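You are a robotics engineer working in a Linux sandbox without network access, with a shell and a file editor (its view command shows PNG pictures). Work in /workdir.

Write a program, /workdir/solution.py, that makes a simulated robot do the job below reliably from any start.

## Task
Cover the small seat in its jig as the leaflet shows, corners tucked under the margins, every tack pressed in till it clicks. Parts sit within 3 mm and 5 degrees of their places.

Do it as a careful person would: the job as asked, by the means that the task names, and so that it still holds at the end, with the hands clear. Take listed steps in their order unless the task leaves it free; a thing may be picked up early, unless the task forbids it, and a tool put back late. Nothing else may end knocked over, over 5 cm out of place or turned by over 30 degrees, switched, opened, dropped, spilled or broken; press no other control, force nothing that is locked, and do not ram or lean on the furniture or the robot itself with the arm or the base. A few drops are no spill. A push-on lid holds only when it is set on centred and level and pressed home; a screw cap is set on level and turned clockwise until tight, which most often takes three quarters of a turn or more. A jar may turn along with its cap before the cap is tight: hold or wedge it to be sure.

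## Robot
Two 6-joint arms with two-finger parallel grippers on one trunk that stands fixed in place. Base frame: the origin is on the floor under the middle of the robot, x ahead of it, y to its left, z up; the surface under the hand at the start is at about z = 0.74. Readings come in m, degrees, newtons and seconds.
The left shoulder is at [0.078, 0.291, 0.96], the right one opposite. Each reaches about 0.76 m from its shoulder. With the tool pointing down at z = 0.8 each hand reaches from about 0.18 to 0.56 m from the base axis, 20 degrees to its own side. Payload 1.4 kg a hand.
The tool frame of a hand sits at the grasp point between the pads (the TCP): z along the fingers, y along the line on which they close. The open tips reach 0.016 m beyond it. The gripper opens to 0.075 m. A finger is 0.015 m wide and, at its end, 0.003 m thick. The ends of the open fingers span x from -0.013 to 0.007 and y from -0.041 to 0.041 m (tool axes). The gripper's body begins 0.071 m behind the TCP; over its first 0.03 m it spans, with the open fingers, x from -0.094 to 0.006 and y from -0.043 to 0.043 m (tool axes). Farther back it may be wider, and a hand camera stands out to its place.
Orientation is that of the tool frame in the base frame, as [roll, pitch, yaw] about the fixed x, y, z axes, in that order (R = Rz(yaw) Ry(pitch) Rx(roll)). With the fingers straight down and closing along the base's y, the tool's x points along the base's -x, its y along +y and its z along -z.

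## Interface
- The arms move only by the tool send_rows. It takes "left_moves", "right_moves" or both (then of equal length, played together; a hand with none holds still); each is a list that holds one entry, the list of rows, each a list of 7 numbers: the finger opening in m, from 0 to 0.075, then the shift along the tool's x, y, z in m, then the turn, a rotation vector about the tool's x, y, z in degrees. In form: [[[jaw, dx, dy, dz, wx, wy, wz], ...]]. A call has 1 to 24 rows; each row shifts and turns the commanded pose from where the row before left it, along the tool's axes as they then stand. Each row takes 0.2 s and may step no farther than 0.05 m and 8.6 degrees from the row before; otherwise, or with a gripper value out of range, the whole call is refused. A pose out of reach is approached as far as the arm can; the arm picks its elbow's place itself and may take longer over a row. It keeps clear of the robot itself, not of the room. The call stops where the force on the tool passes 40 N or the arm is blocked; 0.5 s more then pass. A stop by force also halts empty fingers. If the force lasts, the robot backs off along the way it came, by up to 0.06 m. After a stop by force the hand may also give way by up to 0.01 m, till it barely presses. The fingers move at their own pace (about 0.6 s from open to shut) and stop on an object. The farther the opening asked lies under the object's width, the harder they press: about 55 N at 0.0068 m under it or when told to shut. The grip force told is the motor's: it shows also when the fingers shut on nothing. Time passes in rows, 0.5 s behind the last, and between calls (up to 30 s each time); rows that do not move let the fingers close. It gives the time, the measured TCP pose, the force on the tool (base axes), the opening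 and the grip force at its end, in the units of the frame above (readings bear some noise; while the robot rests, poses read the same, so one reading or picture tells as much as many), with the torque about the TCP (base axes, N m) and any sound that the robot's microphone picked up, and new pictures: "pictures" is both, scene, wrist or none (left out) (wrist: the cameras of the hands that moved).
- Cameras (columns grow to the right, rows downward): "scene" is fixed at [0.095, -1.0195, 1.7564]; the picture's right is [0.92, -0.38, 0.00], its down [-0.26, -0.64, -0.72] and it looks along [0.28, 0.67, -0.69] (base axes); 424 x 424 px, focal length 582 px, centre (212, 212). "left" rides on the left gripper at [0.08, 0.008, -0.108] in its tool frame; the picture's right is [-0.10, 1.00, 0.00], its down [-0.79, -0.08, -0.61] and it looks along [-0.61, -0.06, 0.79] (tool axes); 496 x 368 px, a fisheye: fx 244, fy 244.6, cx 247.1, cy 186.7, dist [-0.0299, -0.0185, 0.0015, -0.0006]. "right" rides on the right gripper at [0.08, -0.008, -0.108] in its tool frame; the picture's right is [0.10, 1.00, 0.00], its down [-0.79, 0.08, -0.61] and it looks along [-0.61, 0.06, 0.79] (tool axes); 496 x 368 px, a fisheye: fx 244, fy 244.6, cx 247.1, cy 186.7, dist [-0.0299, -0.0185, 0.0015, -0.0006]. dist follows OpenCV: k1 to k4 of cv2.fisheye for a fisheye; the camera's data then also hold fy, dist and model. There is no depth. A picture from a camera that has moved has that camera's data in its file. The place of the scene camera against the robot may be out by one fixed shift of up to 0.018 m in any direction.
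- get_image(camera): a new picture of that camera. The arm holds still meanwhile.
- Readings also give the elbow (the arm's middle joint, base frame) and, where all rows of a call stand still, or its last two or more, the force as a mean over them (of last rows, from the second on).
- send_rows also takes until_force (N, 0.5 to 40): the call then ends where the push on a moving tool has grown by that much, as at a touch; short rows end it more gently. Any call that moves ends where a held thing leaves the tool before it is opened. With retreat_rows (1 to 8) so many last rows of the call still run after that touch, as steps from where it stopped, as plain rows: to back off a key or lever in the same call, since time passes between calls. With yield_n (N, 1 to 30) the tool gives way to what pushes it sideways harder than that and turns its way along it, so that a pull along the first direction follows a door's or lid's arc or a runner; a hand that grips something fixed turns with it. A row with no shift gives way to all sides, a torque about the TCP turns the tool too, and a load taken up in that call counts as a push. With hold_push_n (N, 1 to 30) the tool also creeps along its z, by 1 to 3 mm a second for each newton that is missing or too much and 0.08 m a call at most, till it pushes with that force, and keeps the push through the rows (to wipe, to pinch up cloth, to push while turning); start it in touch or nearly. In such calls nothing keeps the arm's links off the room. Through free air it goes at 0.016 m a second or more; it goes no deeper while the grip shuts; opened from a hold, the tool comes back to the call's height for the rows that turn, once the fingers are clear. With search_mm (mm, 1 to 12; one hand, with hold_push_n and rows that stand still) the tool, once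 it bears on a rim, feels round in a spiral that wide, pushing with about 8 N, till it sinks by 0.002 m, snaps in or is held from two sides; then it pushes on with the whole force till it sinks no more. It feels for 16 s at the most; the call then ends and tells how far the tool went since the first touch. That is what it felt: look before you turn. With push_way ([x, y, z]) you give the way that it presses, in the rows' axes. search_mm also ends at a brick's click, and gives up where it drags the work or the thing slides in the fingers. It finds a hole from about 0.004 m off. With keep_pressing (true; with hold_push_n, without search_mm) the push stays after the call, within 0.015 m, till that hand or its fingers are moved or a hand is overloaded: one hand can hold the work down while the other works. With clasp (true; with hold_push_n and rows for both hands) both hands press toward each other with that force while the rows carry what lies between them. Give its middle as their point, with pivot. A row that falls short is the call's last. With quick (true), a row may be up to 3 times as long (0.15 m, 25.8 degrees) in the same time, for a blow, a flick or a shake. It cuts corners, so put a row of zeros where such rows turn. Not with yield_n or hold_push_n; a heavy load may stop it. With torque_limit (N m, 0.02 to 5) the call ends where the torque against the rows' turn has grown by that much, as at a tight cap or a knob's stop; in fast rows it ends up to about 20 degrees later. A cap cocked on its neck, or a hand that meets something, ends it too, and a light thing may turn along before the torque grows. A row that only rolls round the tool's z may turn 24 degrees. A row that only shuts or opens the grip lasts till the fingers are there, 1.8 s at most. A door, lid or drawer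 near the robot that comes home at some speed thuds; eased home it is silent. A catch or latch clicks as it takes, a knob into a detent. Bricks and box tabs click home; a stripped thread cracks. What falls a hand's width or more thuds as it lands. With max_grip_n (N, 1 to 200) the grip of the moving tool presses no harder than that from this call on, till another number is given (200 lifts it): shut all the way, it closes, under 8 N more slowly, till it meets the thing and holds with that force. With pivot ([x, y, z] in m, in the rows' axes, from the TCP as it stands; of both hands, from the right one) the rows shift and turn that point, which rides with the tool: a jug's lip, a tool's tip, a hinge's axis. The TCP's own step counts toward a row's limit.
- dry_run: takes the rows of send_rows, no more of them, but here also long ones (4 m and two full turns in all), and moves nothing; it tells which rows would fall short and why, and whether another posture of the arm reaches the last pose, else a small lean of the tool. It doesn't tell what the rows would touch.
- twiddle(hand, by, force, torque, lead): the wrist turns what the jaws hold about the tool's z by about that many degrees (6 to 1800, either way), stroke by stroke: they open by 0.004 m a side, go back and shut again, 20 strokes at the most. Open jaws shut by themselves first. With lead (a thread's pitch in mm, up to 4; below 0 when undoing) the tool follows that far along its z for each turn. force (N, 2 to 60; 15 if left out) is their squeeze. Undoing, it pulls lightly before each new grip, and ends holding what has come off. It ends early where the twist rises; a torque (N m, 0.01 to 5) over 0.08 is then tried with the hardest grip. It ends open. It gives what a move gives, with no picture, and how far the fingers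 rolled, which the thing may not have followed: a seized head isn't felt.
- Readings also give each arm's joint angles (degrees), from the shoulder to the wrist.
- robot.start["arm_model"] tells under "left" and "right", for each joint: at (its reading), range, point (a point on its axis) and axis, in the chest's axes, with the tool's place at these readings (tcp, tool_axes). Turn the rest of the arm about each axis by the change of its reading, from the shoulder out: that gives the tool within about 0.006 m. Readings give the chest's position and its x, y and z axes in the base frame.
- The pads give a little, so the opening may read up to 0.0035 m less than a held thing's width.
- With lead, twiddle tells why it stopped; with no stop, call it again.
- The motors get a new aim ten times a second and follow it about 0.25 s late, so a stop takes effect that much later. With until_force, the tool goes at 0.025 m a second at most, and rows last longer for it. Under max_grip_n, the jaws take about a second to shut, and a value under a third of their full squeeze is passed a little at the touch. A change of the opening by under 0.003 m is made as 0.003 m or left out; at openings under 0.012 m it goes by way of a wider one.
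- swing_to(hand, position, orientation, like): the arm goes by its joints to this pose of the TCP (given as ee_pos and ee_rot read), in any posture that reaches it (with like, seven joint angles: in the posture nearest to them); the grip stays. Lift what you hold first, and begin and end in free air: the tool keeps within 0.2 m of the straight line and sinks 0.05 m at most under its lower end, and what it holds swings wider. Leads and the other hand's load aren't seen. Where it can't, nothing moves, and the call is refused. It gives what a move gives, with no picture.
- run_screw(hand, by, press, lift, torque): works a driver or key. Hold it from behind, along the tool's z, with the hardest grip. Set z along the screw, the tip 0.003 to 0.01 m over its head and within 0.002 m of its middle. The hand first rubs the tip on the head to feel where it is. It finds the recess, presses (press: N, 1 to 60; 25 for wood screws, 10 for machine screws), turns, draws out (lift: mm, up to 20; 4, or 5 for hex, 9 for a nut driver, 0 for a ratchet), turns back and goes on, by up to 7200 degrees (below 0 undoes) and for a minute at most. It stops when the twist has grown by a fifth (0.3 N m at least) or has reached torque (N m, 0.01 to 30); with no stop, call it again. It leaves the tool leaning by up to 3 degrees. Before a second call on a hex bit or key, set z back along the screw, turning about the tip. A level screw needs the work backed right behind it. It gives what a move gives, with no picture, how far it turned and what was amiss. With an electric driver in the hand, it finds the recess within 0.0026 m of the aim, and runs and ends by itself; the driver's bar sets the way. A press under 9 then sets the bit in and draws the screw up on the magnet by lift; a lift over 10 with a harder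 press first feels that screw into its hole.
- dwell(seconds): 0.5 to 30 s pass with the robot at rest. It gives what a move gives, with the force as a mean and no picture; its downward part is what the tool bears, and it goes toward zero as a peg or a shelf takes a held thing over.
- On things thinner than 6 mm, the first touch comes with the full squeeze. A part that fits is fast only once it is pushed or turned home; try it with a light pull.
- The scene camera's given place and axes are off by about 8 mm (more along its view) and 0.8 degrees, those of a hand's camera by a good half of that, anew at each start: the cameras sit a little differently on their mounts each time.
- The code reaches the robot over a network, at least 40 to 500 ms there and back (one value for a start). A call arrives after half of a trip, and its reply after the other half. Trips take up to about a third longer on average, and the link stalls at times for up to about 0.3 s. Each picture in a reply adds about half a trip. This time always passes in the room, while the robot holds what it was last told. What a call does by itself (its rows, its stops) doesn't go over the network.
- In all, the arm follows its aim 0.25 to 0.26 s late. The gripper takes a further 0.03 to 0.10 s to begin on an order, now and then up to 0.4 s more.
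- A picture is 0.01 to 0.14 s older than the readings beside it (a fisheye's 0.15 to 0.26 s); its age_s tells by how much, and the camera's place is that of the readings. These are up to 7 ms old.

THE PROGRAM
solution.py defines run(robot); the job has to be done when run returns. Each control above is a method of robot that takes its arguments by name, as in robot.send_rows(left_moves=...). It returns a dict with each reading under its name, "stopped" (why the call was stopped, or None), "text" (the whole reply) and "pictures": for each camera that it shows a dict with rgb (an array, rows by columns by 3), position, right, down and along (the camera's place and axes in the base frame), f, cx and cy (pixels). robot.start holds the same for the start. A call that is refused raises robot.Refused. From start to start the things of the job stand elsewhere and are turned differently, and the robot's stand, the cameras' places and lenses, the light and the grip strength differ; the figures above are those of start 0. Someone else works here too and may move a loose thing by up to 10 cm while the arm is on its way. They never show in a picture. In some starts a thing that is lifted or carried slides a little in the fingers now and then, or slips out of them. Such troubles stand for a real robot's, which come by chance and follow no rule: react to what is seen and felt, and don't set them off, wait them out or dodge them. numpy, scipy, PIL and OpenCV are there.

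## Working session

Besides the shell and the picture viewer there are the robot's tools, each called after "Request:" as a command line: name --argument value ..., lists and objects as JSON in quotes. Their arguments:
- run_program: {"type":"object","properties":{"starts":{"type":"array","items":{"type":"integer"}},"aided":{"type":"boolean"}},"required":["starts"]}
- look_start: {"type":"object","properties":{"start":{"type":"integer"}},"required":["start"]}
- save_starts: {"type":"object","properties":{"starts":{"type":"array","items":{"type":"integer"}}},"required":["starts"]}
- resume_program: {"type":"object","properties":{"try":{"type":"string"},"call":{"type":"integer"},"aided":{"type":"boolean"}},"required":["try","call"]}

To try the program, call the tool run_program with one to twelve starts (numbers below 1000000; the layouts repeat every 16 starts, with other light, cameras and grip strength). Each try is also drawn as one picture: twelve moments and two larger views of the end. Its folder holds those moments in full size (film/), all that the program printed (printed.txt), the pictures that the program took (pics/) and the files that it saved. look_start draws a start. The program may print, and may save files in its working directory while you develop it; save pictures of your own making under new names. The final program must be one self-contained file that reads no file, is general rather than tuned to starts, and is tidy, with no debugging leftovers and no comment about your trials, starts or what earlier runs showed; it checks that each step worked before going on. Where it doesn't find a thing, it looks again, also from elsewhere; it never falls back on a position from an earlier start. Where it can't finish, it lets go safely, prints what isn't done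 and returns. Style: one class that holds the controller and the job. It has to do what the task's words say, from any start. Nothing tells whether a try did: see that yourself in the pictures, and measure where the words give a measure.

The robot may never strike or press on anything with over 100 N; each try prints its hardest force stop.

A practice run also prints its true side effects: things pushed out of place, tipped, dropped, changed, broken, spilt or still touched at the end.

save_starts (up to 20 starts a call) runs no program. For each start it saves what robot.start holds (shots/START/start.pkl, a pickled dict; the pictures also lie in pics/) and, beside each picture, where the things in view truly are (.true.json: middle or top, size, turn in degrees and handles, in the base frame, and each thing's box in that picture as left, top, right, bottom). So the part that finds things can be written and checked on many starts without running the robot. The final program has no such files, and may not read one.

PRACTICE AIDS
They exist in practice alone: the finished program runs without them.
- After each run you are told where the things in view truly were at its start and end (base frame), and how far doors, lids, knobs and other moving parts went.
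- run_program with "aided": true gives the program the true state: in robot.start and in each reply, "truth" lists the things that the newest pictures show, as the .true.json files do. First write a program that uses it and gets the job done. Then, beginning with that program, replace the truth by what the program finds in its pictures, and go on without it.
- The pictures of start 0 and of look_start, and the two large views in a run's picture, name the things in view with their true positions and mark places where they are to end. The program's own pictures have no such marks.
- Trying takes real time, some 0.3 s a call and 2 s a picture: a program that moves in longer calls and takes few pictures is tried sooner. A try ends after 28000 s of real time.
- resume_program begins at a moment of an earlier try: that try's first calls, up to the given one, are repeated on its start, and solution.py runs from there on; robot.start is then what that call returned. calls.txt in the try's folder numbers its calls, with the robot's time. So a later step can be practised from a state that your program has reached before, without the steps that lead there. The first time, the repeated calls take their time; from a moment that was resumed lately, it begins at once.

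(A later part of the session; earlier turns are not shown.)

```bash
cd /workdir && sed -n 1,420p core.py
```

```text
from itertools import chain, islice, product, tee
from types import SimpleNamespace as Bag

import cv2
import numpy as np
from scipy.linalg import block_diag, solve_triangular
from scipy.ndimage import distance_transform_cdt
from scipy.spatial.transform import Rotation

SIDES = ('left', 'right')
JOINTS = [0, 1, 3, 4, 5, 6]
UP = np.array([0., 0., 1.])
SHELF = np.array([0.175, 0., 0.852])

# The jig's frame: origin on the mat under the middle of the seat, x away from the robot, z up.
RACK_HOLES = np.array([(-0.145, s * 0.305 + k * 0.045, 0.015) for s in (1, -1) for k in range(-2, 3)])
PLY_HOLES = np.array([(s * 0.076, k * 0.06, 0.) for s in (1, -1) for k in (-1, 0, 1)]
                     + [(s * 0.03, k * 0.101, 0.) for s in (1, -1) for k in (1, -1)])

FINGER_HOLES = np.array([(0., 0.029, 0.), (0., -0.029, 0.)])
FINGER_HOLE_RADIUS, EYELET_OUT, FLAP_LENGTH = 0.016, 0.0205, 0.035
# An eyelet's brass rim and its bore; where the brass glints as white as the linen, only the bore shows.
EYELET_RADII = (0.0057, 0.0035)
LEANS = np.array(list(product((-16, -8, 0, 8, 16), (-21, -14, -7, 0, 7, 14, 21))))
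SLAB_CORNERS = np.array([(i * 0.094, k * 0.119, 0.) for i in (1, -1) for k in (1, -1)])
CIRCLE = np.array([(np.cos(a), np.sin(a)) for a in np.arange(32) * np.pi / 16])
TABLE, TABLE_EDGE, TABLE_END, MAT_FRONT, MAT_BACK, MAT_SIDE = -0.012, -0.236, -0.495, -0.21, 0.15, 0.44
FIXTURES = [(TABLE_EDGE, 1, TABLE_END, 1, -1, TABLE), (MAT_FRONT, MAT_BACK, -MAT_SIDE, MAT_SIDE, -1, 0),
            (-0.157, -0.133, 0.1925, 0.4175, -1, 0.015), (-0.157, -0.133, -0.4175, -0.1925, -1, 0.015),
            (0.16, 1, -0.22, 0.22, -1, 0.06), (0.185, 1, -0.22, 0.22, -1, 0.14), (0.22, 1, -0.22, 0.22, -1, 0.32),
            *((-x, x, -y, y, -1, 0.046) for x, y in ((0.1, 0.1), (0.092, 0.108), (0.084, 0.116), (0.076, 0.125))),
            *((-0.112, 0.112, y - 0.019, y + 0.019, -1, 0.018) for y in (0.077, -0.077)),
            *((x - 0.018, x + 0.018, -0.137, 0.137, -1, 0.018) for x in (0.052, -0.052)),
            *((x - 0.008, x + 0.008, y - 0.11, y + 0.11, -1, 0.008) for x in (-0.035, 0.085) for y in (0.305, -0.305))]
MAT_COLOUR = np.array([74., 90., 78.], np.float32)
HEAD_RADIUS, HEAD_HALF, PIN_RADIUS, PIN_END = 0.008, 0.004, 0.0018, 0.018
GRIP_WIDTHS = {'head': 0.015, 'pin': 0.0028, 'ends': 0.021}
STEEP, CARRY, RIM, TACK_TOP = 33, 0.098, 0.046, 0.058
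TACK_GROUNDS = [(-0.14, 0.09), (-0.14, 0.27), (-0.14, 0.44), (0.02, 0.42), (0.02, 0.22), (0., 0.04), (-0.1, 0.57)]
SURVEY = [(-0.05, 0.3, 0.13, 0, 5), (-0.12, 0.3, 0.09, 0, 0), (-0.11, 0.28, 0.1, 60, 10), (-0.11, 0.3, 0.1, -70, 5),
          (-0.03, 0.305, 0.1, 0, 25), (-0.13, 0.22, 0.09, -20, -15), (-0.1, 0.16, 0.14, -50, 10),
          (-0.08, 0.08, 0.16, -35, 25), (-0.03, 0.04, 0.14, -25, 38)]
PITCHES = (0, 15, -15, 30, -30, 40, 47)
SLAB_PITCHES = (0, 10, 18, 25, 28, 31, 33)
SWEEP_PITCHES = (-25, -12, 0, 12, 24, 34, 42, 48, 53)
FEELERS = 0.001 * np.array([(0, 0), (2.5, 0), (-2.5, 0), (0, 2.5), (0, -2.5), (5, 0), (-5, 0)])
RUN_UPS = 0.001 * np.array([(9, 0), (12, -2), (15, 2), (19, -3), (24, 0)])
FINGERTIP = np.array([0.005, 0., 0.0165])
# The ply's circling descent drags the foam back and to the left, so the middle of the two is this far from the ply's.
DRAG = np.array([0.0006, 0.0005, 0.])

# A finger's outline in the tool's axes: x, z and its thickness there.
FINGER = np.array([(0.006, -0.051, 0.023), (0.006, -0.03, 0.014), (0.006, -0.015, 0.008), (0.006, -0.006, 0.006),
                   (0.006, 0., 0.0045), (0.006, 0.005, 0.0037), (0.006, 0.01, 0.003), (0.006, 0.0145, 0.0025),
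                   (0.002, 0.0165, 0.0025), (-0.004, 0.0165, 0.0025), (-0.009, 0.014, 0.0025), (-0.013, 0.011, 0.003),
                   (-0.018, 0.007, 0.0035), (-0.024, 0.002, 0.0045), (-0.033, -0.005, 0.006), (-0.048, -0.017, 0.009),
                   (-0.07, -0.034, 0.016), (-0.092, -0.051, 0.023)])
SHUT_FINGERS = np.vstack([np.linspace(a, b, 6)[:, [0, 2, 1]] * [1, side, 1] for a, b in zip(FINGER, FINGER[1:])
                          for side in (1, -1)])
# Balls (x, y, z, radius) that cover the rest of the hand: the rail, the motor, the wrist and the camera.
HAND = np.array([(x, y, -0.08, 0.02) for x in (-0.012, -0.044, -0.078) for y in (-0.032, 0, 0.032)]
                + [(-0.044, 0, -0.125, 0.036), (-0.044, 0, -0.19, 0.055), (0.086, 0, -0.117, 0.012)]
                + [(x, 0, -0.12, 0.008) for x in (0.01, 0.035, 0.06)])

# An arm's errors: joint zeros, camera shift and turn, base shift and tilt, sag, link lengths, play, lens.
ZERO, SHIFT, TURN, BASE, TILT, SAG, LINK, PLAY, LENS = (
    slice(a, b) for a, b in zip((0, 6, 9, 12, 15, 17, 21, 23, 26), (6, 9, 12, 15, 17, 21, 23, 26, 29)))
ARM_PRIOR = np.r_[np.zeros(17), np.radians([0.03, 0.1, 0.8, 0.8]), 0, 0, np.radians([0.11, 0.04, 0.04]), 0, 0.5, 0.5]
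ARM_SPREAD = np.r_[np.radians([2, 1, 1, 1.5, 1.5, 4]), 0.005, 0.003, 0.006, np.radians([0.4] * 3), [0.015] * 3,
                   np.radians([1, 1]), np.radians([0.08, 0.12, 0.4, 1]), 0.001, 0.001, np.radians([0.05] * 3),
                   0.002, 0.4, 0.4]
QUIVER = np.radians([1.8, 2.4, 1.2])
SLACK = np.radians([0.06, 0.04, 0.05, 0.1, 0.08, 0.08])


def unit(v):
    v = np.asarray(v, float)
    return v / np.linalg.norm(v, axis=-1, keepdims=True)


def skew(v):
    return np.array([[0, -v[2], v[1]], [v[2], 0, -v[0]], [-v[1], v[0], 0]])


def turn(v):
    """The rotation matrix of a rotation vector."""
    return cv2.Rodrigues(np.asarray(v, float))[0]


def rotvec(rot):
    return Rotation.from_matrix(rot).as_rotvec()


def squared(rot):
    u, _, v = np.linalg.svd(rot)
    return u @ v


def about_z(degrees):
    return turn(UP * np.radians(degrees))


def wrap(degrees):
    return (degrees + 180) % 360 - 180


def bearing(v):
    return np.degrees(np.arctan2(v[1], v[0]))


def attitude(yaw=0., pitch=0., roll=0.):
    """A tool that faces along yaw, its fingers swung forward by pitch and to the right by roll."""
    return (about_z(yaw) @ turn([-np.radians(roll), 0, 0]) @ turn([0, -np.radians(pitch), 0])
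            @ np.diag([-1., 1., -1.]))


def forward(arm, q):
    """Tool place and axes, joint points and joint axes at the joint angles q (radians)."""
    rot, shift, points, axes = np.eye(3), np.zeros(3), [], []
    for point, axis, angle in zip(arm.points, arm.axes, q - arm.q0):
        points.append(rot @ point + shift)
        axes.append(rot @ axis)
        rot = rot @ turn(axis * angle)
        shift = points[-1] - rot @ point
    return rot @ arm.tcp + shift, rot @ arm.tool, np.array(points), np.array(axes)


def inverse(arm, pos, rot, q):
    """Joint angles near q for a tool pose, or None."""
    last = np.inf
    for _ in range(40):
        p, r, points, axes = forward(arm, q)
        miss = np.r_[pos - p, 0.2 * rotvec(rot @ r.T)]
        size = np.linalg.norm(miss)
        if size < 2e-5:
            return q
        if abs(last - size) < 1e-5:
            break
        last = size
        jac = np.vstack([np.cross(axes, p - points).T, 0.2 * axes.T])
        step = np.linalg.solve(jac.T @ jac + 1e-6 * np.eye(6), jac.T @ miss)
        q = np.clip(q + step * min(1, 0.5 / np.abs(step).max()), arm.low, arm.high)
    return None


def weight_torques(rot, points, axes):
    """About what the arm's own weight puts on joints two to five."""
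    masses = [((points[1] + points[2]) / 2, 1.3), ((points[2] + points[3]) / 2, 1.0), (points[3], 0.4),
              (points[4], 0.4), (points[5] + 0.03 * rot[:, 2], 0.7)]
    torques = []
    for j in range(1, 5):
        lever = sum(mass * (place - points[j]) for place, mass in masses[j - 1:])
        torques.append(9.81 * (axes[j, 1] * lever[0] - axes[j, 0] * lever[1]))
    return np.array(torques)


def to_pixels(lens, points):
    """Pixels of points that are given in the camera's axes."""
    r = np.hypot(points[..., 0], points[..., 1]) + 1e-12
    angle = np.arctan2(r, points[..., 2])
    if lens.dist is None:
        bent = np.tan(np.minimum(angle, 1.5))
    else:
        bent = angle * np.polyval(np.r_[lens.dist[::-1], 1], np.minimum(angle, 1.6) ** 2)
    return points[..., :2] * (bent / r)[..., None] * lens.focal + lens.centre


def to_rays(lens, pixels):
    m = (np.asarray(pixels, float) - lens.centre) / lens.focal
    bent = np.linalg.norm(m, axis=-1) + 1e-12
    angle = np.arctan(bent)
    if lens.dist is not None:
        for _ in range(8):
            angle = bent / np.polyval(np.r_[lens.dist[::-1], 1], angle ** 2)
    return np.concatenate([m * (np.sin(angle) / bent)[..., None], np.cos(angle)[..., None]], -1)


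def project(view, points):
    return to_pixels(view.lens, (np.asarray(points, float) - view.pos) @ view.rot)


def on_level(view, pixels, z):
    rays = to_rays(view.lens, pixels) @ view.rot.T
    return view.pos + rays * ((z - view.pos[2]) / np.minimum(rays[..., 2], -1e-6))[..., None]


def sample(image, pixels):
    flat = np.asarray(pixels, np.float32).reshape(-1, 2)
    grid = np.resize(flat, (-(-len(flat) // 1024), 1024, 2))
    values = cv2.remap(image, grid, None, cv2.INTER_LINEAR)
    return values.reshape(-1, *image.shape[2:])[:len(flat)].reshape(*np.shape(pixels)[:-1], *image.shape[2:])


def mat_colour(rgb, last):
    """The mat's colour in a picture: at first the greenest common dark colour, later what is near the last one."""
    colours = cv2.GaussianBlur(rgb, (0, 0), 1)[::3, ::3].reshape(-1, 3) + 0.1
    colours = colours[(colours[:, 1] > 35) & (colours[:, 1] < 165)]
    hues, hue = np.log(colours[:, ::2] / colours[:, 1:2]), np.log(last[::2] / last[1])
    if last is MAT_COLOUR:
        greenness = np.exp(-np.maximum(hues.sum(1), -0.33) / 0.06)
        counts = np.histogram2d(*hues.T, bins=38, range=[(-0.4, -0.02)] * 2, weights=greenness)[0]
        hue = 0.01 * np.array(np.unravel_index(cv2.GaussianBlur(counts, (0, 0), 2).argmax(), counts.shape)) - 0.395
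    near = np.linalg.norm(hues - hue, axis=1) < 0.06
    return np.median(colours[near], 0) if near.sum() > 600 else last


def balanced(rgb, mat):
    """A picture with the camera's cast and brightness taken out, and the red of what is overexposed made up."""
    blown = ramp(rgb[..., 0] / np.percentile(rgb[..., 0], 99.5), 0.9, 0.95)
    red, green, blue = np.moveaxis(rgb * MAT_COLOUR / mat, -1, 0)
    red = red + blown * np.maximum((1.02 + 0.18 * ramp(green / (blue + 1), 1.37, 1.43)) * green - red, 0)
    return np.dstack([red, green, blue]).astype(np.float32)


def wood_holes(rgb):
    """Middles of the small dark spots that have wood all round."""
    red = rgb[..., 0]
    ground = cv2.blur(cv2.morphologyEx(rgb, cv2.MORPH_CLOSE, cv2.getStructuringElement(cv2.MORPH_ELLIPSE, (17, 17))),
                      (5, 5))
    woody = (ground[..., 0] > 1.1 * ground[..., 1]) & (ground[..., 1] > 1.15 * ground[..., 2]) & (ground[..., 0] > 40)
    count, labels, boxes, _ = cv2.connectedComponentsWithStats(((red < 0.7 * ground[..., 0]) & woody).astype(np.uint8))
    found = []
    for i in range(1, count):
        x, y, w, h, area = boxes[i]
        if area < 3 or max(w, h) > 18 or min(x, y, red.shape[1] - x - w, red.shape[0] - y - h) < 4:
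            continue
        window = np.s_[y - 3:y + h + 3, x - 3:x + w + 3]
        spot = (labels[window] == i).astype(np.uint8)
        inner = cv2.dilate(spot, np.ones((3, 3)))
        ring = rgb[window][cv2.dilate(spot, np.ones((5, 5))) > inner]
        level = np.median(ring[:, 0]) + 1e-6
        wood = (ring[:, 0] > 1.08 * ring[:, 1]) & (ring[:, 1] > 1.12 * ring[:, 2])
        weight = np.clip(0.92 - red[window] / level, 0, 0.45) * inner
        if wood.mean() > 0.95 and ring[:, 0].min() > 0.7 * level and weight.sum() > 1:
            rows, columns = np.mgrid[window]
            found.append([(weight * columns).sum() / weight.sum(), (weight * rows).sum() / weight.sum()])
    return np.array(found).reshape(-1, 2)


def match_pattern(pattern, seen, turns, reach, tolerance):
    """Lay a flat pattern on seen points: (score, pairs, turn, shift) of the best fit."""
    best = (0, [], 0, np.zeros(2))
    middle = pattern.mean(0)
    for angle in turns if len(seen) else ():
        turned = (pattern - middle) @ about_z(angle)[:2, :2].T + middle
        offsets = seen[None] - turned[:, None]
        shifts = offsets.reshape(-1, 2)
        shifts = shifts[np.linalg.norm(shifts, axis=1) < reach]
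        if not len(shifts):
            continue
        gaps = np.linalg.norm(offsets[None] - shifts[:, None, None], axis=-1)
        scores = np.clip(1 - (gaps.min(2) / tolerance) ** 2, 0, 1).sum(1) - 0.3 * np.linalg.norm(shifts, axis=1) / reach
        k = scores.argmax()
        if scores[k] > best[0]:
            pairs = [(i, row.argmin()) for i, row in enumerate(gaps[k]) if row.min() < tolerance]
            best = (scores[k], pairs, angle, shifts[k])
    return best


def ramp(values, low, high):
    return np.clip((values - low) / (high - low), 0, 1)


def streaks(layer):
    """By what share thin things in a layer of a picture are brighter than what is round them."""
    ground = cv2.morphologyEx(layer, cv2.MORPH_OPEN, np.ones((9, 9)))
    return (layer - ground) / (ground + 25)


def looks_like(stuff, view, rgb):
    """From 0 to 1, how well colours of a picture fit foam, ply or linen. Overexposed foam loses its yellow."""
    red, green, blue = np.moveaxis(np.log(rgb + 4), -1, 0)
    if stuff == 'foam':
        yellow = np.maximum(ramp(green - blue, 0.11, 0.19), ramp(rgb[..., 1] / view.brightest, 0.92, 0.96))
        return yellow * ramp(np.abs(red - green), 0.17, 0.12) * ramp(green, 3.1, 3.5)
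    if stuff == 'ply':
        return ramp(red - blue, 0.36, 0.5) * ramp(red - green, 0.08, 0.14) * ramp(red, 3.7, 4.1)
    return ramp(np.abs(red - blue), 0.42, 0.3) * ramp(red - green, -0.15, -0.1) * ramp(green, 3.7, 4.1)


def ring_map(view, centre, axes, radius, reach, stuff):
    """Places in a plane round a centre, and how much each looks like the middle of a round opening in some stuff."""
    size = int(8 * reach / radius) + 1
    places = centre + np.mgrid[-size - 10:size + 11, -size - 10:size + 11].transpose(1, 2, 0) @ axes * radius / 8
    pixels = project(view, places)
    rgb, free = sample(view.rgb, pixels), sample(view.free, pixels)
    colour, weight = np.log(rgb + 10), looks_like(stuff, view, rgb) * free
    total = 0
    for way in CIRCLE:
        inner, outer = (np.s_[i:i + 2 * size + 1, k:k + 2 * size + 1]
                        for i, k in (10 + np.round(r * way).astype(int) for r in (6.3, 9.9)))
        total += weight[outer] * free[inner] * np.tanh(np.linalg.norm(colour[outer] - colour[inner], axis=-1) / 0.35)
    return places[10:-10, 10:-10].reshape(-1, 3), cv2.blur(total / len(CIRCLE), (2, 2)).ravel()


def ring_middle(view, centre, axes, radius):
    """The exact middle of a round edge and the share of it that shows."""
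    radii = radius * np.linspace(0.6, 1.4, 33)
    middles = (radii[1:] + radii[:-1]) / 2
    for width in (0.3, 0.2, 0.2):
        pixels = project(view, centre + radii[:, None, None] * (CIRCLE @ axes))
        rgb = sample(view.rgb, pixels)
        likely = np.exp(-((middles / radius - 1) / width) ** 2 / 2)
        slopes = np.linalg.norm(np.diff(rgb, axis=0), axis=-1) * likely[:, None]
        edges = middles @ slopes ** 4 / ((slopes ** 4).sum(0) + 1e-9) - radius
        shows = sample(view.free, pixels[8:-8]).all(0) & (slopes.sum(0) > 0.1 * np.linalg.norm(rgb[-1], axis=-1))
        weights, design = 1. * shows, np.c_[CIRCLE, np.ones(len(CIRCLE))]
        for _ in range(4):
            weighted = design.T * weights
            fit = np.linalg.solve(weighted @ design + np.diag([0.01, 0.01, 3]), weighted @ edges)
            weights = shows / (1 + ((edges - design @ fit) / 0.0005) ** 2)
        centre = centre + fit[:2] @ axes
    return centre, weights.mean()


def hole_pair(view, rough, lean):
    """The middles of a slab's finger holes if it leans by so many degrees about x and y, and how well that fits."""
    tilt = turn(np.radians([*lean, 0]))
    rays, middle = rough - view.pos, rough.mean(0) - view.pos
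    ends, shares = zip(*(ring_middle(view, view.pos + ray * (middle @ tilt[:, 2]) / (ray @ tilt[:, 2]), tilt.T[:2],
                                     FINGER_HOLE_RADIUS) for ray in rays))
    scale = 0.058 / (np.linalg.norm(ends[0] - ends[1]) + 1e-6)
    return Bag(ends=view.pos + scale * (ends - view.pos), lean=lean, tilt=tilt,
               score=np.mean(shares) - abs(scale - 1) - 0.003 * np.linalg.norm(lean) - 0.04 * lean.any())


def outline_fit(view, slab, pos, rot):
    """Correct a held slab's pose by its outline in a picture; None if too little of the outline fits.

    Foam that gives in the pinch grows narrower as a whole, about as much as the fingers close.
    """
    narrowed = min(view.width / slab.unsquashed, 1)
    stuff = looks_like(slab.name, view, cv2.GaussianBlur(view.rgb, (0, 0), 0.7)).astype(np.float32)
    sides = [(way, half, length) for way, half, length in zip(np.eye(3)[:2], slab.half, slab.half[::-1] - 0.03)]
    outward = np.array([sign * way for way, _, _ in sides for sign in (1, -1) for _ in range(15)])
    edges = np.array([sign * half * way + along * np.cross(UP, way) for way, half, length in sides for sign in (1, -1)
                      for along in np.linspace(-length, length, 15)])
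    fit = np.zeros(7)
    for reach in (40, 30, 18, 10, 6, 6):
        spread = 0.001 * np.r_[[4, 0.01, 1, 0.1, 100, 0.1] if reach > 10 else [4, 1, 2, 5, 100, 10],
                               50 if narrowed < 1 else 0.1]
        middle, axes = pos + fit[:3], turn(fit[3:6]) @ rot
        faced = ((axes.T @ (view.pos - middle) - edges) * outward).sum(1) > 0
        points = middle + (edges * [1, narrowed + fit[6], 1] - np.outer(faced, slab.thickness * UP)) @ axes.T
        pixels = project(view, points)
        slopes = np.stack([project(view, points + step) - pixels for step in 1e-6 * np.eye(3)], -1) / 1e-6
        normals = unit(np.einsum('nij,nj->ni', slopes, np.cross(UP, outward) @ axes.T))[:, ::-1] * [1, -1]
        normals *= np.sign(((pixels - project(view, middle)) * normals).sum(1))[:, None]
        steps = np.arange(-reach - 3, reach + 3.1, 0.5)
        lines = pixels[:, None] + steps[:, None] * normals[:, None]
        values, free = sample(stuff, lines), sample(view.free, lines)
        falls = (values[:, :-8] - values[:, 8:]) * free[:, :-8] * free[:, 8:]
        falls = cv2.blur(falls, (7, 1)) * (1 - 0.3 * np.abs(steps[4:-4]) / reach)
        pulls = np.einsum('ni,nij->nj', normals, slopes)
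        jac = np.c_[pulls, np.cross(points - middle, pulls), edges[:, 1] * (pulls @ axes[:, 1])]
        miss, step = steps[4:-4][falls.argmax(1)], np.zeros(7)
        for blur in (reach, reach / 3, reach / 6):
            weights = (falls.max(1) > 0.4) / (1 + ((miss - jac @ step) / blur) ** 2) ** 2
            normal = (jac.T * weights) @ jac + np.diag(spread ** -2.)
            step = np.linalg.solve(normal, (jac.T * weights) @ miss - fit / spread ** 2)
        fit += step
    return (pos + fit[:3], turn(fit[3:6]) @ rot) if weights.sum() > 15 else None


def hand_balls(jaw):
    """The hand as balls (x, y, z, radius) in the tool's axes."""
    x, z, thickness = FINGER.T
    return np.vstack([np.c_[x, side * (jaw / 2 + part * thickness), z, 0 * z] for side in (1, -1) for part in (0, 1)]
                     + [HAND])


def slab_hold(pitch, roll, depth):
    """The tool's pose over the middle of a slab's top that has the fingertips in the middle of its holes."""
    rot = attitude(0, pitch, roll)
    outline = FINGER[:, :2] @ rot[:, ::2].T
    rim = outline[:, 2].min() + depth
    lowest = outline[:, 2].argmin()
    ends = [[np.interp(rim, half[:, 2], half[:, k]) for k in range(3)]
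            for half in (outline[lowest:], outline[lowest::-1])]
    return -np.mean(ends, 0), rot


def bounds(points, margin):
    """The box under and round some points."""
    low, high = np.min(points, 0) - margin, np.max(points, 0) + margin
    return low[0], high[0], low[1], high[1], -1, high[2]


def box_gaps(points, boxes):
    """Distances from points to boxes (x, x, y, y, z, z); below zero inside."""
    outside = np.maximum(boxes[:, 0::2] - points[:, None], points[:, None] - boxes[:, 1::2])
    return np.linalg.norm(np.maximum(outside, 0), axis=-1) + np.minimum(outside.max(-1), 0)


def over_mat(points, margin=0.):
    return (points[..., 0] > MAT_FRONT - margin) & (np.abs(points[..., 1]) < MAT_SIDE + margin)


def tack_gaps(points, tack):
    along = (points - tack.head) @ tack.axis
    across = np.linalg.norm(points - tack.head - along[:, None] * tack.axis, axis=1)
    outside = np.c_[np.abs(along) - HEAD_HALF, across - HEAD_RADIUS]
    head = np.linalg.norm(np.maximum(outside, 0), axis=1) + np.minimum(outside.max(1), 0)
    return np.minimum(head, np.hypot(along - np.clip(along, 0, PIN_END - PIN_RADIUS), across) - PIN_RADIUS)


def tack_extent(axis, way):
    """How far a tack reaches from the middle of its head along a direction."""
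    share = axis @ way
    return max(HEAD_HALF * abs(share) + HEAD_RADIUS * np.sqrt(max(1 - share ** 2, 0)), PIN_END * share)


def finger_extent(rot, way):
    """How far the fingers reach from the tool's point along a direction."""
    return (FINGER[:, :2] @ (way @ rot)[::2]).max()


def tack_axis(yaw, rise):
    yaw, rise = np.radians(yaw), np.radians(rise)
    return np.stack([np.cos(yaw) * np.cos(rise), np.sin(yaw) * np.cos(rise), np.sin(rise) + 0 * yaw], -1)
```

```bash
cd /workdir && sed -n 420,830p core.py
```

```text
    return np.stack([np.cos(yaw) * np.cos(rise), np.sin(yaw) * np.cos(rise), np.sin(rise) + 0 * yaw], -1)


def lay_pitches(held):
    """The pitches of the hand at which a held tack lies about level, the best first."""
    rises = {pitch: np.degrees(np.arcsin((attitude(0, pitch) @ held.axis)[2])) for pitch in PITCHES}
    return sorted((pitch for pitch in PITCHES if -15 < rises[pitch] < 22), key=lambda pitch: abs(rises[pitch]) // 5)


def tack_match(patch, heads, axes):
    """How much of a patch each tack pose (the head's middle, the way of the pin) explains; about 1 at best."""
    offsets = heads - patch.eye
    scale = (patch.distance / (offsets @ patch.ray))[:, None]
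    spots = (patch.grid[None] - (offsets @ patch.plane.T * scale)[:, None]) / scale[..., None]
    flat = axes @ patch.plane.T + 1e-9
    side_on, facing = np.linalg.norm(flat, axis=1)[:, None], -(axes @ patch.ray)[:, None]
    flat = flat / side_on
    along = spots[..., 0] * flat[:, :1] + spots[..., 1] * flat[:, 1:]
    across = np.abs(spots[..., 1] * flat[:, :1] - spots[..., 0] * flat[:, 1:])
    bulge = np.abs(facing) * np.sqrt(np.maximum(HEAD_RADIUS ** 2 - across ** 2, 0))
    head = ramp(np.maximum(across - HEAD_RADIUS, np.abs(along) - HEAD_HALF * side_on - bulge), 0.0007, -0.0007)
    nearest = np.clip(along, HEAD_HALF * side_on, (PIN_END - PIN_RADIUS) * side_on)
    pin = ramp(np.hypot(along - nearest, across) - PIN_RADIUS, 0.0007, -0.0007)
    pin = pin * (1 - head * (facing < 0))
    return (head * (1 - pin)) @ patch.head + pin @ patch.pin


def make_flap(name, pivot, inward, half):
    """A piece of linen that turns about a level line: upright at 0 degrees, folded in at 90."""
    pivot, inward = np.array(pivot, float), unit(inward)
    axis = np.cross(UP, inward)
    holes = np.flatnonzero((PLY_HOLES - pivot) @ inward < 0.021)
    eyelets = np.outer(PLY_HOLES[holes] @ axis, axis) + EYELET_OUT * UP
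    return Bag(name=name, pivot=pivot, inward=inward, axis=axis, half=half, holes=holes, eyelets=eyelets, part=None,
               tries=0)


class Trouble(Exception):
    """A step that didn't work."""


class SeatCoverer:
    def __init__(self, robot):
        self.robot = robot
        self.reply = robot.start
        self.arms = {side: self.make_arm(side, k) for k, side in enumerate(SIDES)}
        self.tacks, self.phantoms, self.active, self.suspect = [], [], None, None
        self.holes = ['empty'] * len(PLY_HOLES)
        self.misses, self.presses = np.zeros((2, len(PLY_HOLES)))
        self.floor = 0.004
        self.foam = Bag(name='foam', part=None, home=np.array([0.025, 0.305, 0.038]), seated=0.034, thickness=0.03,
                        half=np.array([0.091, 0.1175]), depth=0.014, squeeze=12, unsquashed=0.0285, drop=0.016,
                        halfway=np.array([0.007, 0.272, 0.008]))
        self.ply = Bag(name='ply', part=None, home=np.array([0.025, -0.305, 0.017]), seated=0.043, thickness=0.009,
                       half=np.array([0.0935, 0.119]), depth=0.012, squeeze=35, unsquashed=0.015, drop=0.,
                       halfway=np.array([0.007, -0.272, 0.008]), covered=False)
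        self.corners = [make_flap(f'{x} {y} corner', (i * 0.085, k * 0.11, 0.044), (-i, -k, 0), 0.01)
                        for x, i in (('back', 1), ('front', -1)) for y, k in (('left', 1), ('right', -1))]
        self.margins = [make_flap('back margin', (0.0965, 0, 0.046), (-1, 0, 0), 0.095),
                        make_flap('left margin', (0, 0.1215, 0.046), (0, -1, 0), 0.07),
                        make_flap('right margin', (0, -0.1215, 0.046), (0, 1, 0), 0.07),
                        make_flap('front margin', (-0.0965, 0, 0.046), (1, 0, 0), 0.095)]
        self.forget()
        self.take(robot.start)
        for arm in self.arms.values():
            arm.aim = arm.now.pos, arm.now.rot

    # ---------------------------------------------------------------- the arms and their errors

    def make_arm(self, side, index):
        start = self.robot.start
        model, picture = start['arm_model'][side], start['pictures'][side]
        chest, axes = np.array(start['chest position']), np.array(start['chest axes']).T
        limits = np.radians(model['range'])[JOINTS]
        arm = Bag(side=side, params=slice(index * len(ARM_PRIOR), (index + 1) * len(ARM_PRIOR)),
                  q0=np.radians(model['at'])[JOINTS], low=limits[:, 0] + 0.03, high=limits[:, 1] - 0.03,
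                  points=np.array(model['point'])[JOINTS] @ axes.T + chest,
                  axes=unit(np.array(model['axis'])[JOINTS] @ axes.T), tcp=axes @ model['tcp'] + chest,
                  tool=squared(axes @ np.array(model['tool_axes']).T), now=None, slack=np.zeros(6), slack_at=None,
                  jaw=min(0.075, start[side + '_width']), held=None,
                  mat=mat_colour(picture['rgb'].astype(np.float32), MAT_COLOUR))
        arm.low[2] = np.radians(21)
        rot = Rotation.from_euler('xyz', start[side + '_ee_rot'], degrees=True).as_matrix()
        arm.camera_pos = rot.T @ (picture['position'] - np.array(start[side + '_ee_pos']))
        arm.camera_rot = rot.T @ squared(np.array([picture[k] for k in ('right', 'down', 'along')]).T)
        arm.lens = Bag(focal=np.array([picture['f'], picture['fy']]), centre=np.array([picture['cx'], picture['cy']]),
                       dist=np.array(picture['dist']))
        return arm

    def forget(self):
        """Start the fit afresh, with nothing known of the jig or of the arms' errors."""
        self.origin, self.heading = np.array([0.5, 0., 0.752]), np.eye(3)
        self.prior, spread = np.tile(ARM_PRIOR, 2), np.tile(ARM_SPREAD, 2)
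        self.fit, self.sightings = self.prior.copy(), []
        self.covariance, self.sureness = np.diag(spread ** 2), np.diag(spread ** -2.)
        self.boxes = {'anything': [(-0.25, 1, -1, 1, -1, 0.12)]}
        for thing in [self.foam, self.ply] + self.margins:
            thing.part = None

    def take(self, reply):
        """Keep the readings of a reply. A snap or a pop comes from the tack nearest to the working hand."""
        self.reply = reply
        for side, arm in self.arms.items():
            q = np.radians(reply[side + '_joint angles'])[JOINTS]
            lag = np.zeros(6) if arm.now is None else np.clip(arm.now.lag + (q - arm.now.q) / np.radians(0.15), -1, 1)
            arm.now = Bag(q=q, lag=lag, pos=np.array(reply[side + '_ee_pos']),
                          rot=Rotation.from_euler('xyz', reply[side + '_ee_rot'], degrees=True).as_matrix())
            arm.width = reply[side + '_width']
        heard = str(reply.get('heard'))
        if self.ply.covered and ('snap' in heard or 'pop' in heard):
            nearest = np.linalg.norm((PLY_HOLES - self.tool(self.active)[0])[:, :2], axis=1).argmin()
            self.holes[nearest] = 'home' if heard.rfind('snap') > heard.rfind('pop') else 'standing'

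    def foot(self, arm):
        """About where an arm's first joint is in the jig's frame."""
        return self.heading.T @ (arm.points[0] - self.origin)

    def true_tool(self, arm, reading, slack=0.):
        """Where the tool really is in the jig's frame at a reading, and how that depends on the arm's errors."""
        x = self.fit[arm.params]
        p0, r0, points, axes = forward(arm, reading.q)
        torques = weight_torques(r0, points, axes)
        errors = x[ZERO] + slack
        errors[1:5] += x[SAG] * torques
        errors[[0, 4, 5]] -= x[PLAY] * reading.lag[[0, 4, 5]]
        p1, r1, points, axes = forward(arm, reading.q + errors)
        links = unit(points[2:4] - points[1:3])
        frame = self.heading.T @ turn(np.r_[x[TILT], 0])
        foot = self.heading.T @ (points[0] - self.origin) + x[BASE]
        pos = foot + frame @ (p1 + reading.pos - p0 + x[LINK] @ links - points[0])
        rot = frame @ r1 @ r0.T @ reading.rot
        points, axes = foot + (points - points[0]) @ frame.T, axes @ frame.T
        joints = np.vstack([np.cross(axes, pos - points).T, axes.T])
        jac = np.zeros((6, len(x)))
        jac[:, ZERO], jac[:, SAG] = joints, joints[:, 1:5] * torques
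        jac[:, PLAY] = -joints[:, [0, 4, 5]] * reading.lag[[0, 4, 5]]
        jac[:3, BASE], jac[:3, LINK] = np.eye(3), frame @ links.T
        jac[:3, TILT], jac[3:, TILT] = np.cross(self.heading[:2], pos - foot).T, self.heading[:2].T
        return pos, rot, jac

    def slack_near(self, arm, q):
        """The joints' play as last seen; it counts only near that posture."""
        if arm.slack_at is None:
            return np.zeros(6)
        return arm.slack * np.exp(-np.sum((q - arm.slack_at) ** 2) / 0.3 ** 2)

    def tool(self, arm):
        return self.true_tool(arm, arm.now, self.slack_near(arm, arm.now.q))[:2]

    def posture(self, arm, pos, rot, near=None):
        """The reading at which the tool really has this pose, or None if it is out of reach."""
        want_pos, want_rot = self.origin + self.heading @ pos, self.heading @ rot
        if near is None:
            wrist = want_pos - 0.2 * want_rot[:, 2] - 0.044 * want_rot[:, 0] - arm.points[0]
            swing = np.radians(bearing(wrist))
            roll = np.radians(wrap(bearing([want_rot[1, 1], -want_rot[0, 1]]) - bearing(wrist)))
            sign = np.sign(arm.axes[0, 2])
            q = np.clip([sign * swing, 0.6, 1.4, 0.9, 1.57, -sign * roll], arm.low, arm.high)
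            near = Bag(q=q, lag=arm.now.lag)
            near.pos, near.rot = forward(arm, q)[:2]
        wide = Bag(**{**vars(arm), 'low': arm.low - 0.1, 'high': arm.high + 0.1})
        for _ in range(3):
            p, r, _ = self.true_tool(arm, near, self.slack_near(arm, near.q))
            goal_pos = near.pos + self.heading @ (pos - p)
            goal_rot = self.heading @ rot @ r.T @ self.heading.T @ near.rot
            q = inverse(wide, goal_pos, goal_rot, near.q)
            if q is None:
                return None
            near = Bag(q=q, lag=arm.now.lag, pos=goal_pos, rot=goal_rot)
        return near if np.all(q > arm.low) and np.all(q < arm.high) else None

    def goal(self, arm, pos, rot):
        goal = None if pos is None else self.posture(arm, pos, rot)
        if goal is None:
            raise Trouble(f'a place is out of the {arm.side} arm\'s reach')
        return goal

    def note(self, *what):
        pass

    # ---------------------------------------------------------------- seeing

    def place_view(self, view, slack=0.):
        """Give a hand camera's picture its true place and lens; returns how the place depends on the errors."""
        arm = self.arms[view.side]
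        x = self.fit[arm.params]
        view.tool_pos, view.tool_rot, jac = self.true_tool(arm, view.reading, slack)
        lever = view.tool_rot @ (arm.camera_pos + x[SHIFT])
        view.pos, view.rot = view.tool_pos + lever, view.tool_rot @ turn(x[TURN]) @ arm.camera_rot
        view.lens = Bag(focal=arm.lens.focal * (1 + x[LENS][0]), centre=arm.lens.centre + x[LENS][1:],
                        dist=arm.lens.dist)
        jac[:3] -= skew(lever) @ jac[3:]
        jac[:3, SHIFT] = jac[3:, TURN] = view.tool_rot
        return jac

    def make_view(self, arm, picture):
        axes = squared(np.array([picture[k] for k in ('right', 'down', 'along')]).T)
        reading = Bag(**{**vars(arm.now), 'rot': axes @ arm.camera_rot.T})
        rgb = picture['rgb'].astype(np.float32)
        arm.mat = mat_colour(rgb, arm.mat)
        view = Bag(side=arm.side, reading=reading, rgb=balanced(rgb, arm.mat), width=arm.width, marks=[])
        view.brightest = np.percentile(view.rgb[..., 1], 99.5)
        self.place_view(view, self.slack_near(arm, reading.q))
        view.free = self.hand_mask(view)
        return view

    def new_part(self, pose, spread):
        """Add the unknown pose (x, y, z, turns about x, y, z) of a thing to the fit; returns where it is kept."""
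        self.prior, self.fit = np.r_[self.prior, pose], np.r_[self.fit, pose]
        self.covariance = block_diag(self.covariance, np.diag(np.square(spread)))
        self.sureness = block_diag(self.sureness, np.diag(1 / np.square(spread)))
        return slice(len(self.fit) - 6, len(self.fit))

    def loosen(self):
        """Allow for the jig, the seat in it and the ply in that having been shoved a little since the last picture."""
        ways, shove = np.zeros((len(self.fit), 7)), 0.0006 if self.ply.covered else 0.0012
        for arm in self.arms.values():
            ways[arm.params][BASE, :3] = np.c_[shove * np.eye(3)[:, :2], 0.002 * np.cross(UP, self.foot(arm))]
            ways[arm.params][ZERO.start, 2] = 0.002 * arm.axes[0, 2]
        if self.ply.covered:
            ways[self.ply.part][:2, 3:5] = 0.0004 * np.eye(2)
            for part in filter(None, (thing.part for thing in [self.ply] + self.margins)):
                ways[part][:2, 5:] = 0.001 * np.eye(2)
        self.covariance = self.covariance + ways @ ways.T
        self.prior, self.sureness, self.sightings = self.fit.copy(), np.linalg.inv(self.covariance), []

    def set_flap(self, flap, angle, doubt):
        edges = [FLAP_LENGTH * turn(np.radians(angle + k * doubt) * flap.axis) @ UP for k in (-1.4, 1.4)]
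        self.boxes[flap.name] = [bounds([flap.pivot + side * flap.half * flap.axis + edge
                                         for side in (1, -1) for edge in edges + [0]], 0.001)]
        if len(flap.eyelets):
            flap.part = self.new_part(np.r_[flap.pivot, np.radians(angle) * flap.axis],
                                      np.r_[[0.0002 + 0.00006 * doubt] * 2, 0.0002,
                                            np.radians(doubt) * np.abs(flap.axis) + 1e-4])

    def set_slab(self, slab, pos, rot, spread):
        slab.part = self.new_part(np.r_[pos, rotvec(rot)], spread)
        self.boxes[slab.name] = [bounds(self.on_part(slab.part, (SLAB_CORNERS + SLAB_CORNERS[0] * [i, k, 0]) / 4), 0)
                                 for i, k in product((-3, -1, 1, 3), repeat=2)]

    def on_part(self, part, points):
        if part is None:
            return np.array(points, float)
        return self.fit[part][:3] + np.asarray(points, float) @ turn(self.fit[part][3:]).T

    def mark_model(self, view, marks):
        """Where marks (part, point) should show, how that depends on the fit, and on the joints' play."""
        arm = self.arms[view.side]
        place = self.place_view(view)
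        points = np.array([view.tool_pos + view.tool_rot @ mark[1] if mark[0] == 'hand' else self.on_part(*mark[:2])
                           for mark in marks])
        pixels = project(view, points)
        slopes = np.stack([project(view, points + step) - pixels for step in 1e-6 * np.eye(3)], -1) / 1e-6
        jac = np.zeros((len(marks), 2, len(self.fit)))
        for row, slope, point, pixel, mark in zip(jac, slopes, points, pixels, marks):
            own = np.hstack([-slope, slope @ skew(point - view.pos)]) @ place
            own[:, LENS] = np.c_[pixel - view.lens.centre, np.eye(2)]
            if mark[0] == 'hand':
                own[:, ZERO] = own[:, BASE.start:LENS.start] = 0
            row[:, arm.params] = own
            if isinstance(mark[0], slice):
                row[:, mark[0]] = np.hstack([slope, -slope @ skew(point - self.fit[mark[0]][:3])])
        jac = jac.reshape(-1, len(self.fit))
        return pixels.ravel(), jac, jac[:, arm.params][:, ZERO] * SLACK

    def weigh(self, view):
        """Turn a picture's marks (part, point, pixel, blur) into their share of the normal equations."""
        pixels, jac, play = self.mark_model(view, view.marks)
        miss = np.concatenate([mark[2] for mark in view.marks]) - pixels
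        noise = np.diag(np.repeat([mark[3] for mark in view.marks], 2) ** 2) + play @ play.T
        root = np.linalg.cholesky(noise)
        view.rows = solve_triangular(root, jac, lower=True)
        view.values = solve_triangular(root, miss + jac @ self.fit, lower=True)
        view.slack = SLACK * (play.T @ np.linalg.solve(noise, miss))

    def refit(self, views):
        for view in views:
            self.weigh(view)
        normal, right = self.sureness.copy(), np.zeros(len(self.fit))
        for view in self.sightings:
            n = view.rows.shape[1]
            normal[:n, :n] += view.rows.T @ view.rows
            right[:n] += view.rows.T @ (view.values - view.rows @ self.prior[:n])
        self.covariance = np.linalg.inv(normal)
        self.fit = self.prior + self.covariance @ right

    def learn(self, view, marks):
        """Refine the fit by the marks seen in a picture, leaving out those that don't agree with the rest."""
        marks = list(marks)
        while marks:
            pixels, jac, play = self.mark_model(view, marks)
            miss = np.concatenate([mark[2] for mark in marks]) - pixels
            doubt = jac @ self.covariance @ jac.T
            noise = np.diag(np.repeat([mark[3] for mark in marks], 2) ** 2 + 1e-3 * np.diag(doubt)) + play @ play.T
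            sureness = np.linalg.inv(doubt + 2 * noise)
            odd = np.abs(sureness @ miss / np.sqrt(np.diag(sureness))).reshape(-1, 2).max(1)
            if odd.max() < 4:
                break
            marks.pop(odd.argmax())
        arm, view.marks = self.arms[view.side], marks
        if marks:
            sighting = Bag(side=view.side, reading=view.reading, marks=marks)
            self.sightings.append(sighting)
            own = [other for other in self.sightings if other.side == view.side]
            for _ in range(3):
                self.refit(own if len(own) < 16 else [sighting])
            self.weigh(sighting)
            arm.slack, arm.slack_at = sighting.slack, view.reading.q
        self.place_view(view, self.slack_near(arm, view.reading.q))
        return len(marks)

    def doubts(self, view, part, points, normal):
        """How far from its place in a plane each point may show; infinite where it is out of sight."""
        pixels, jac, play = self.mark_model(view, [(part, point) for point in points])
        blur = np.sqrt((((jac @ self.covariance) * jac).sum(1) + (play ** 2).sum(1)).reshape(-1, 2).max(1))
        rays = self.on_part(part, points) - view.pos
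        grain = (rays ** 2).sum(1) / (np.abs(rays @ normal) + 1e-6) / view.lens.focal[0]
        shows = sample(view.free, pixels.reshape(-1, 2)) * (np.abs(unit(rays) @ normal) > 0.3)
        return np.where(shows, (3 * blur + 1) * grain, np.inf), grain

    def hole_marks(self, view, holes, part, points):
        """Pair the holes seen in a picture with the drilled holes of a part."""
        places = self.on_part(part, points)
        reach = min(self.doubts(view, part, points, UP)[0].min() + 0.002, 0.022)
        seen = on_level(view, holes, places[:, 2].mean())[:, :2]
        _, pairs, _, _ = match_pattern(places[:, :2], seen, np.arange(-8, 9, 2) if reach > 0.008 else [0], reach, 0.004)
        return [(part, points[i], holes[k], 0.15) for i, k in pairs if len(pairs) >= (1 if reach < 0.008 else 3)]

    def ring_marks(self, view, part, points, axes, radii, stuff):
        """Find the round openings of a part in a picture by the first of their edges that shows plainly.

        Much looks like an eyelet, the leaflet's print too, so these are only sought where their place is well known.
        """
        axes = axes @ turn(self.fit[part][3:]).T
        marks, widest = [], 0.018 if stuff == 'linen' else 0.15
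        for point, reach, grain in zip(points, *self.doubts(view, part, points, np.cross(*axes))):
            for radius, least in zip(radii, (0.55, 0.8)) if reach < widest and radii[0] > 2.5 * grain else ():
                places, scores = ring_map(view, self.on_part(part, point), axes, radius, min(reach, 0.018), stuff)
                middle, share = ring_middle(view, places[scores.argmax()], axes, radius)
                if scores.max() > least and share > 0.65:
                    marks.append((part, point, project(view, middle), 0.3 / share ** 2))
                    break
        return marks

    def find_marks(self, view):
        holes = wood_holes(view.rgb)
        marks = self.tip_marks(view)
        for rack in (RACK_HOLES[:5], RACK_HOLES[5:]):
            marks += self.hole_marks(view, holes, None, rack)
        if self.ply.part and not self.ply.covered:
            marks += self.hole_marks(view, holes, self.ply.part, PLY_HOLES)
        for slab in (self.foam, self.ply):
            if slab.part:
                marks += self.ring_marks(view, slab.part, FINGER_HOLES, np.eye(3)[:2], [FINGER_HOLE_RADIUS], slab.name)
        for flap in self.margins:
            empty = [eyelet for eyelet, hole in zip(flap.eyelets, flap.holes) if self.holes[hole] == 'empty']
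            if flap.part and empty:
                facing = np.sign((view.pos - flap.pivot) @ turn(self.fit[flap.part][3:]) @ flap.inward)
                marks += self.ring_marks(view, flap.part, empty + 0.001 * facing * flap.inward,
                                         np.array([flap.axis, UP]), EYELET_RADII, 'linen')
        return marks

    def look(self, arm):
        """Take a picture and refine the fit by all that is known in it."""
        view = self.picture(arm)
        self.learn(view, self.find_marks(view))
        return view

    def tip_marks(self, view):
        """The hand's own fingertips, where they stand against something bright."""
        marks = []
        for side in (1, -1) if view.width > 0.04 else ():
            point = FINGERTIP + [0, side * (view.width / 2 + 0.0013), 0]
            tip, base = project(view, view.tool_pos + np.array([point, point - [0.004, 0, 0.01]]) @ view.tool_rot.T)
            way = unit(base - tip)
            along, across = np.mgrid[-26:26:0.25, -20:20:0.25]
            pixels = tip + along[..., None] * way + across[..., None] * [way[1], -way[0]]
            red = sample(view.rgb[..., 0], pixels)
            bright, dark = np.median(red[:24]), np.percentile(red[-40:], 12)
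            _, labels, boxes, _ = cv2.connectedComponentsWithStats((red < (bright + dark) / 2).astype(np.uint8))
            finger = labels == np.bincount(labels[-8:].ravel(), minlength=2)[1:].argmax() + 1
            if bright < 1.9 * dark or not finger.any() or finger[:24].any():
                continue
            end = along[finger].min()
            if 15 < (finger & (along < end + 6)).sum() / 16 < 45:
                marks.append(('hand', point, pixels[finger & (along < end + 2)].mean(0) - way, 0.5))
        return marks

    def hand_mask(self, view):
        """The pixels that the arm's own hand and the robot's body leave free."""
        free = np.zeros(view.rgb.shape[:2], np.uint8)
        cv2.circle(free, tuple(int(v) for v in view.lens.centre), 255, 1, -1)
        x, z, thickness = FINGER.T
        for side in (1, -1):
            edges = [np.c_[x, side * (view.width / 2 + y), z] for y in (0 * x - 0.0005, thickness + 0.0005)]
            for k in range(len(FINGER) // 2 - 1):
                slab = np.vstack([edge[[k, k + 1, -k - 1, -k - 2]] for edge in edges])
                pixels = project(view, view.tool_pos + slab @ view.tool_rot.T)
                cv2.fillConvexPoly(free, cv2.convexHull(pixels.round().astype(np.int32)), 0)
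            root = view.tool_pos + view.tool_rot @ [0.004, side * (view.width / 2 + 0.018), -0.052]
            cv2.circle(free, tuple(int(v) for v in project(view, root)), 26, 0, -1)
        free[int(view.lens.centre[1]) + 65:, 100:395] = 0
        _, front, _, _, _, top = self.shelf()
        if view.pos[2] > top:
            rows, columns = np.mgrid[:free.shape[0]:4, :free.shape[1]:4]
            ahead = (on_level(view, np.stack([columns, rows], -1) + 1.5, top)[..., 0] - front).clip(-1, 1)
            free[cv2.resize(ahead, free.shape[::-1]) < 0] = 0
        return cv2.erode(free, np.ones((3, 3)))

    def tint(self, view):
        """Work out, pixel by pixel, what looks like a tack's head and what like its pin."""
```

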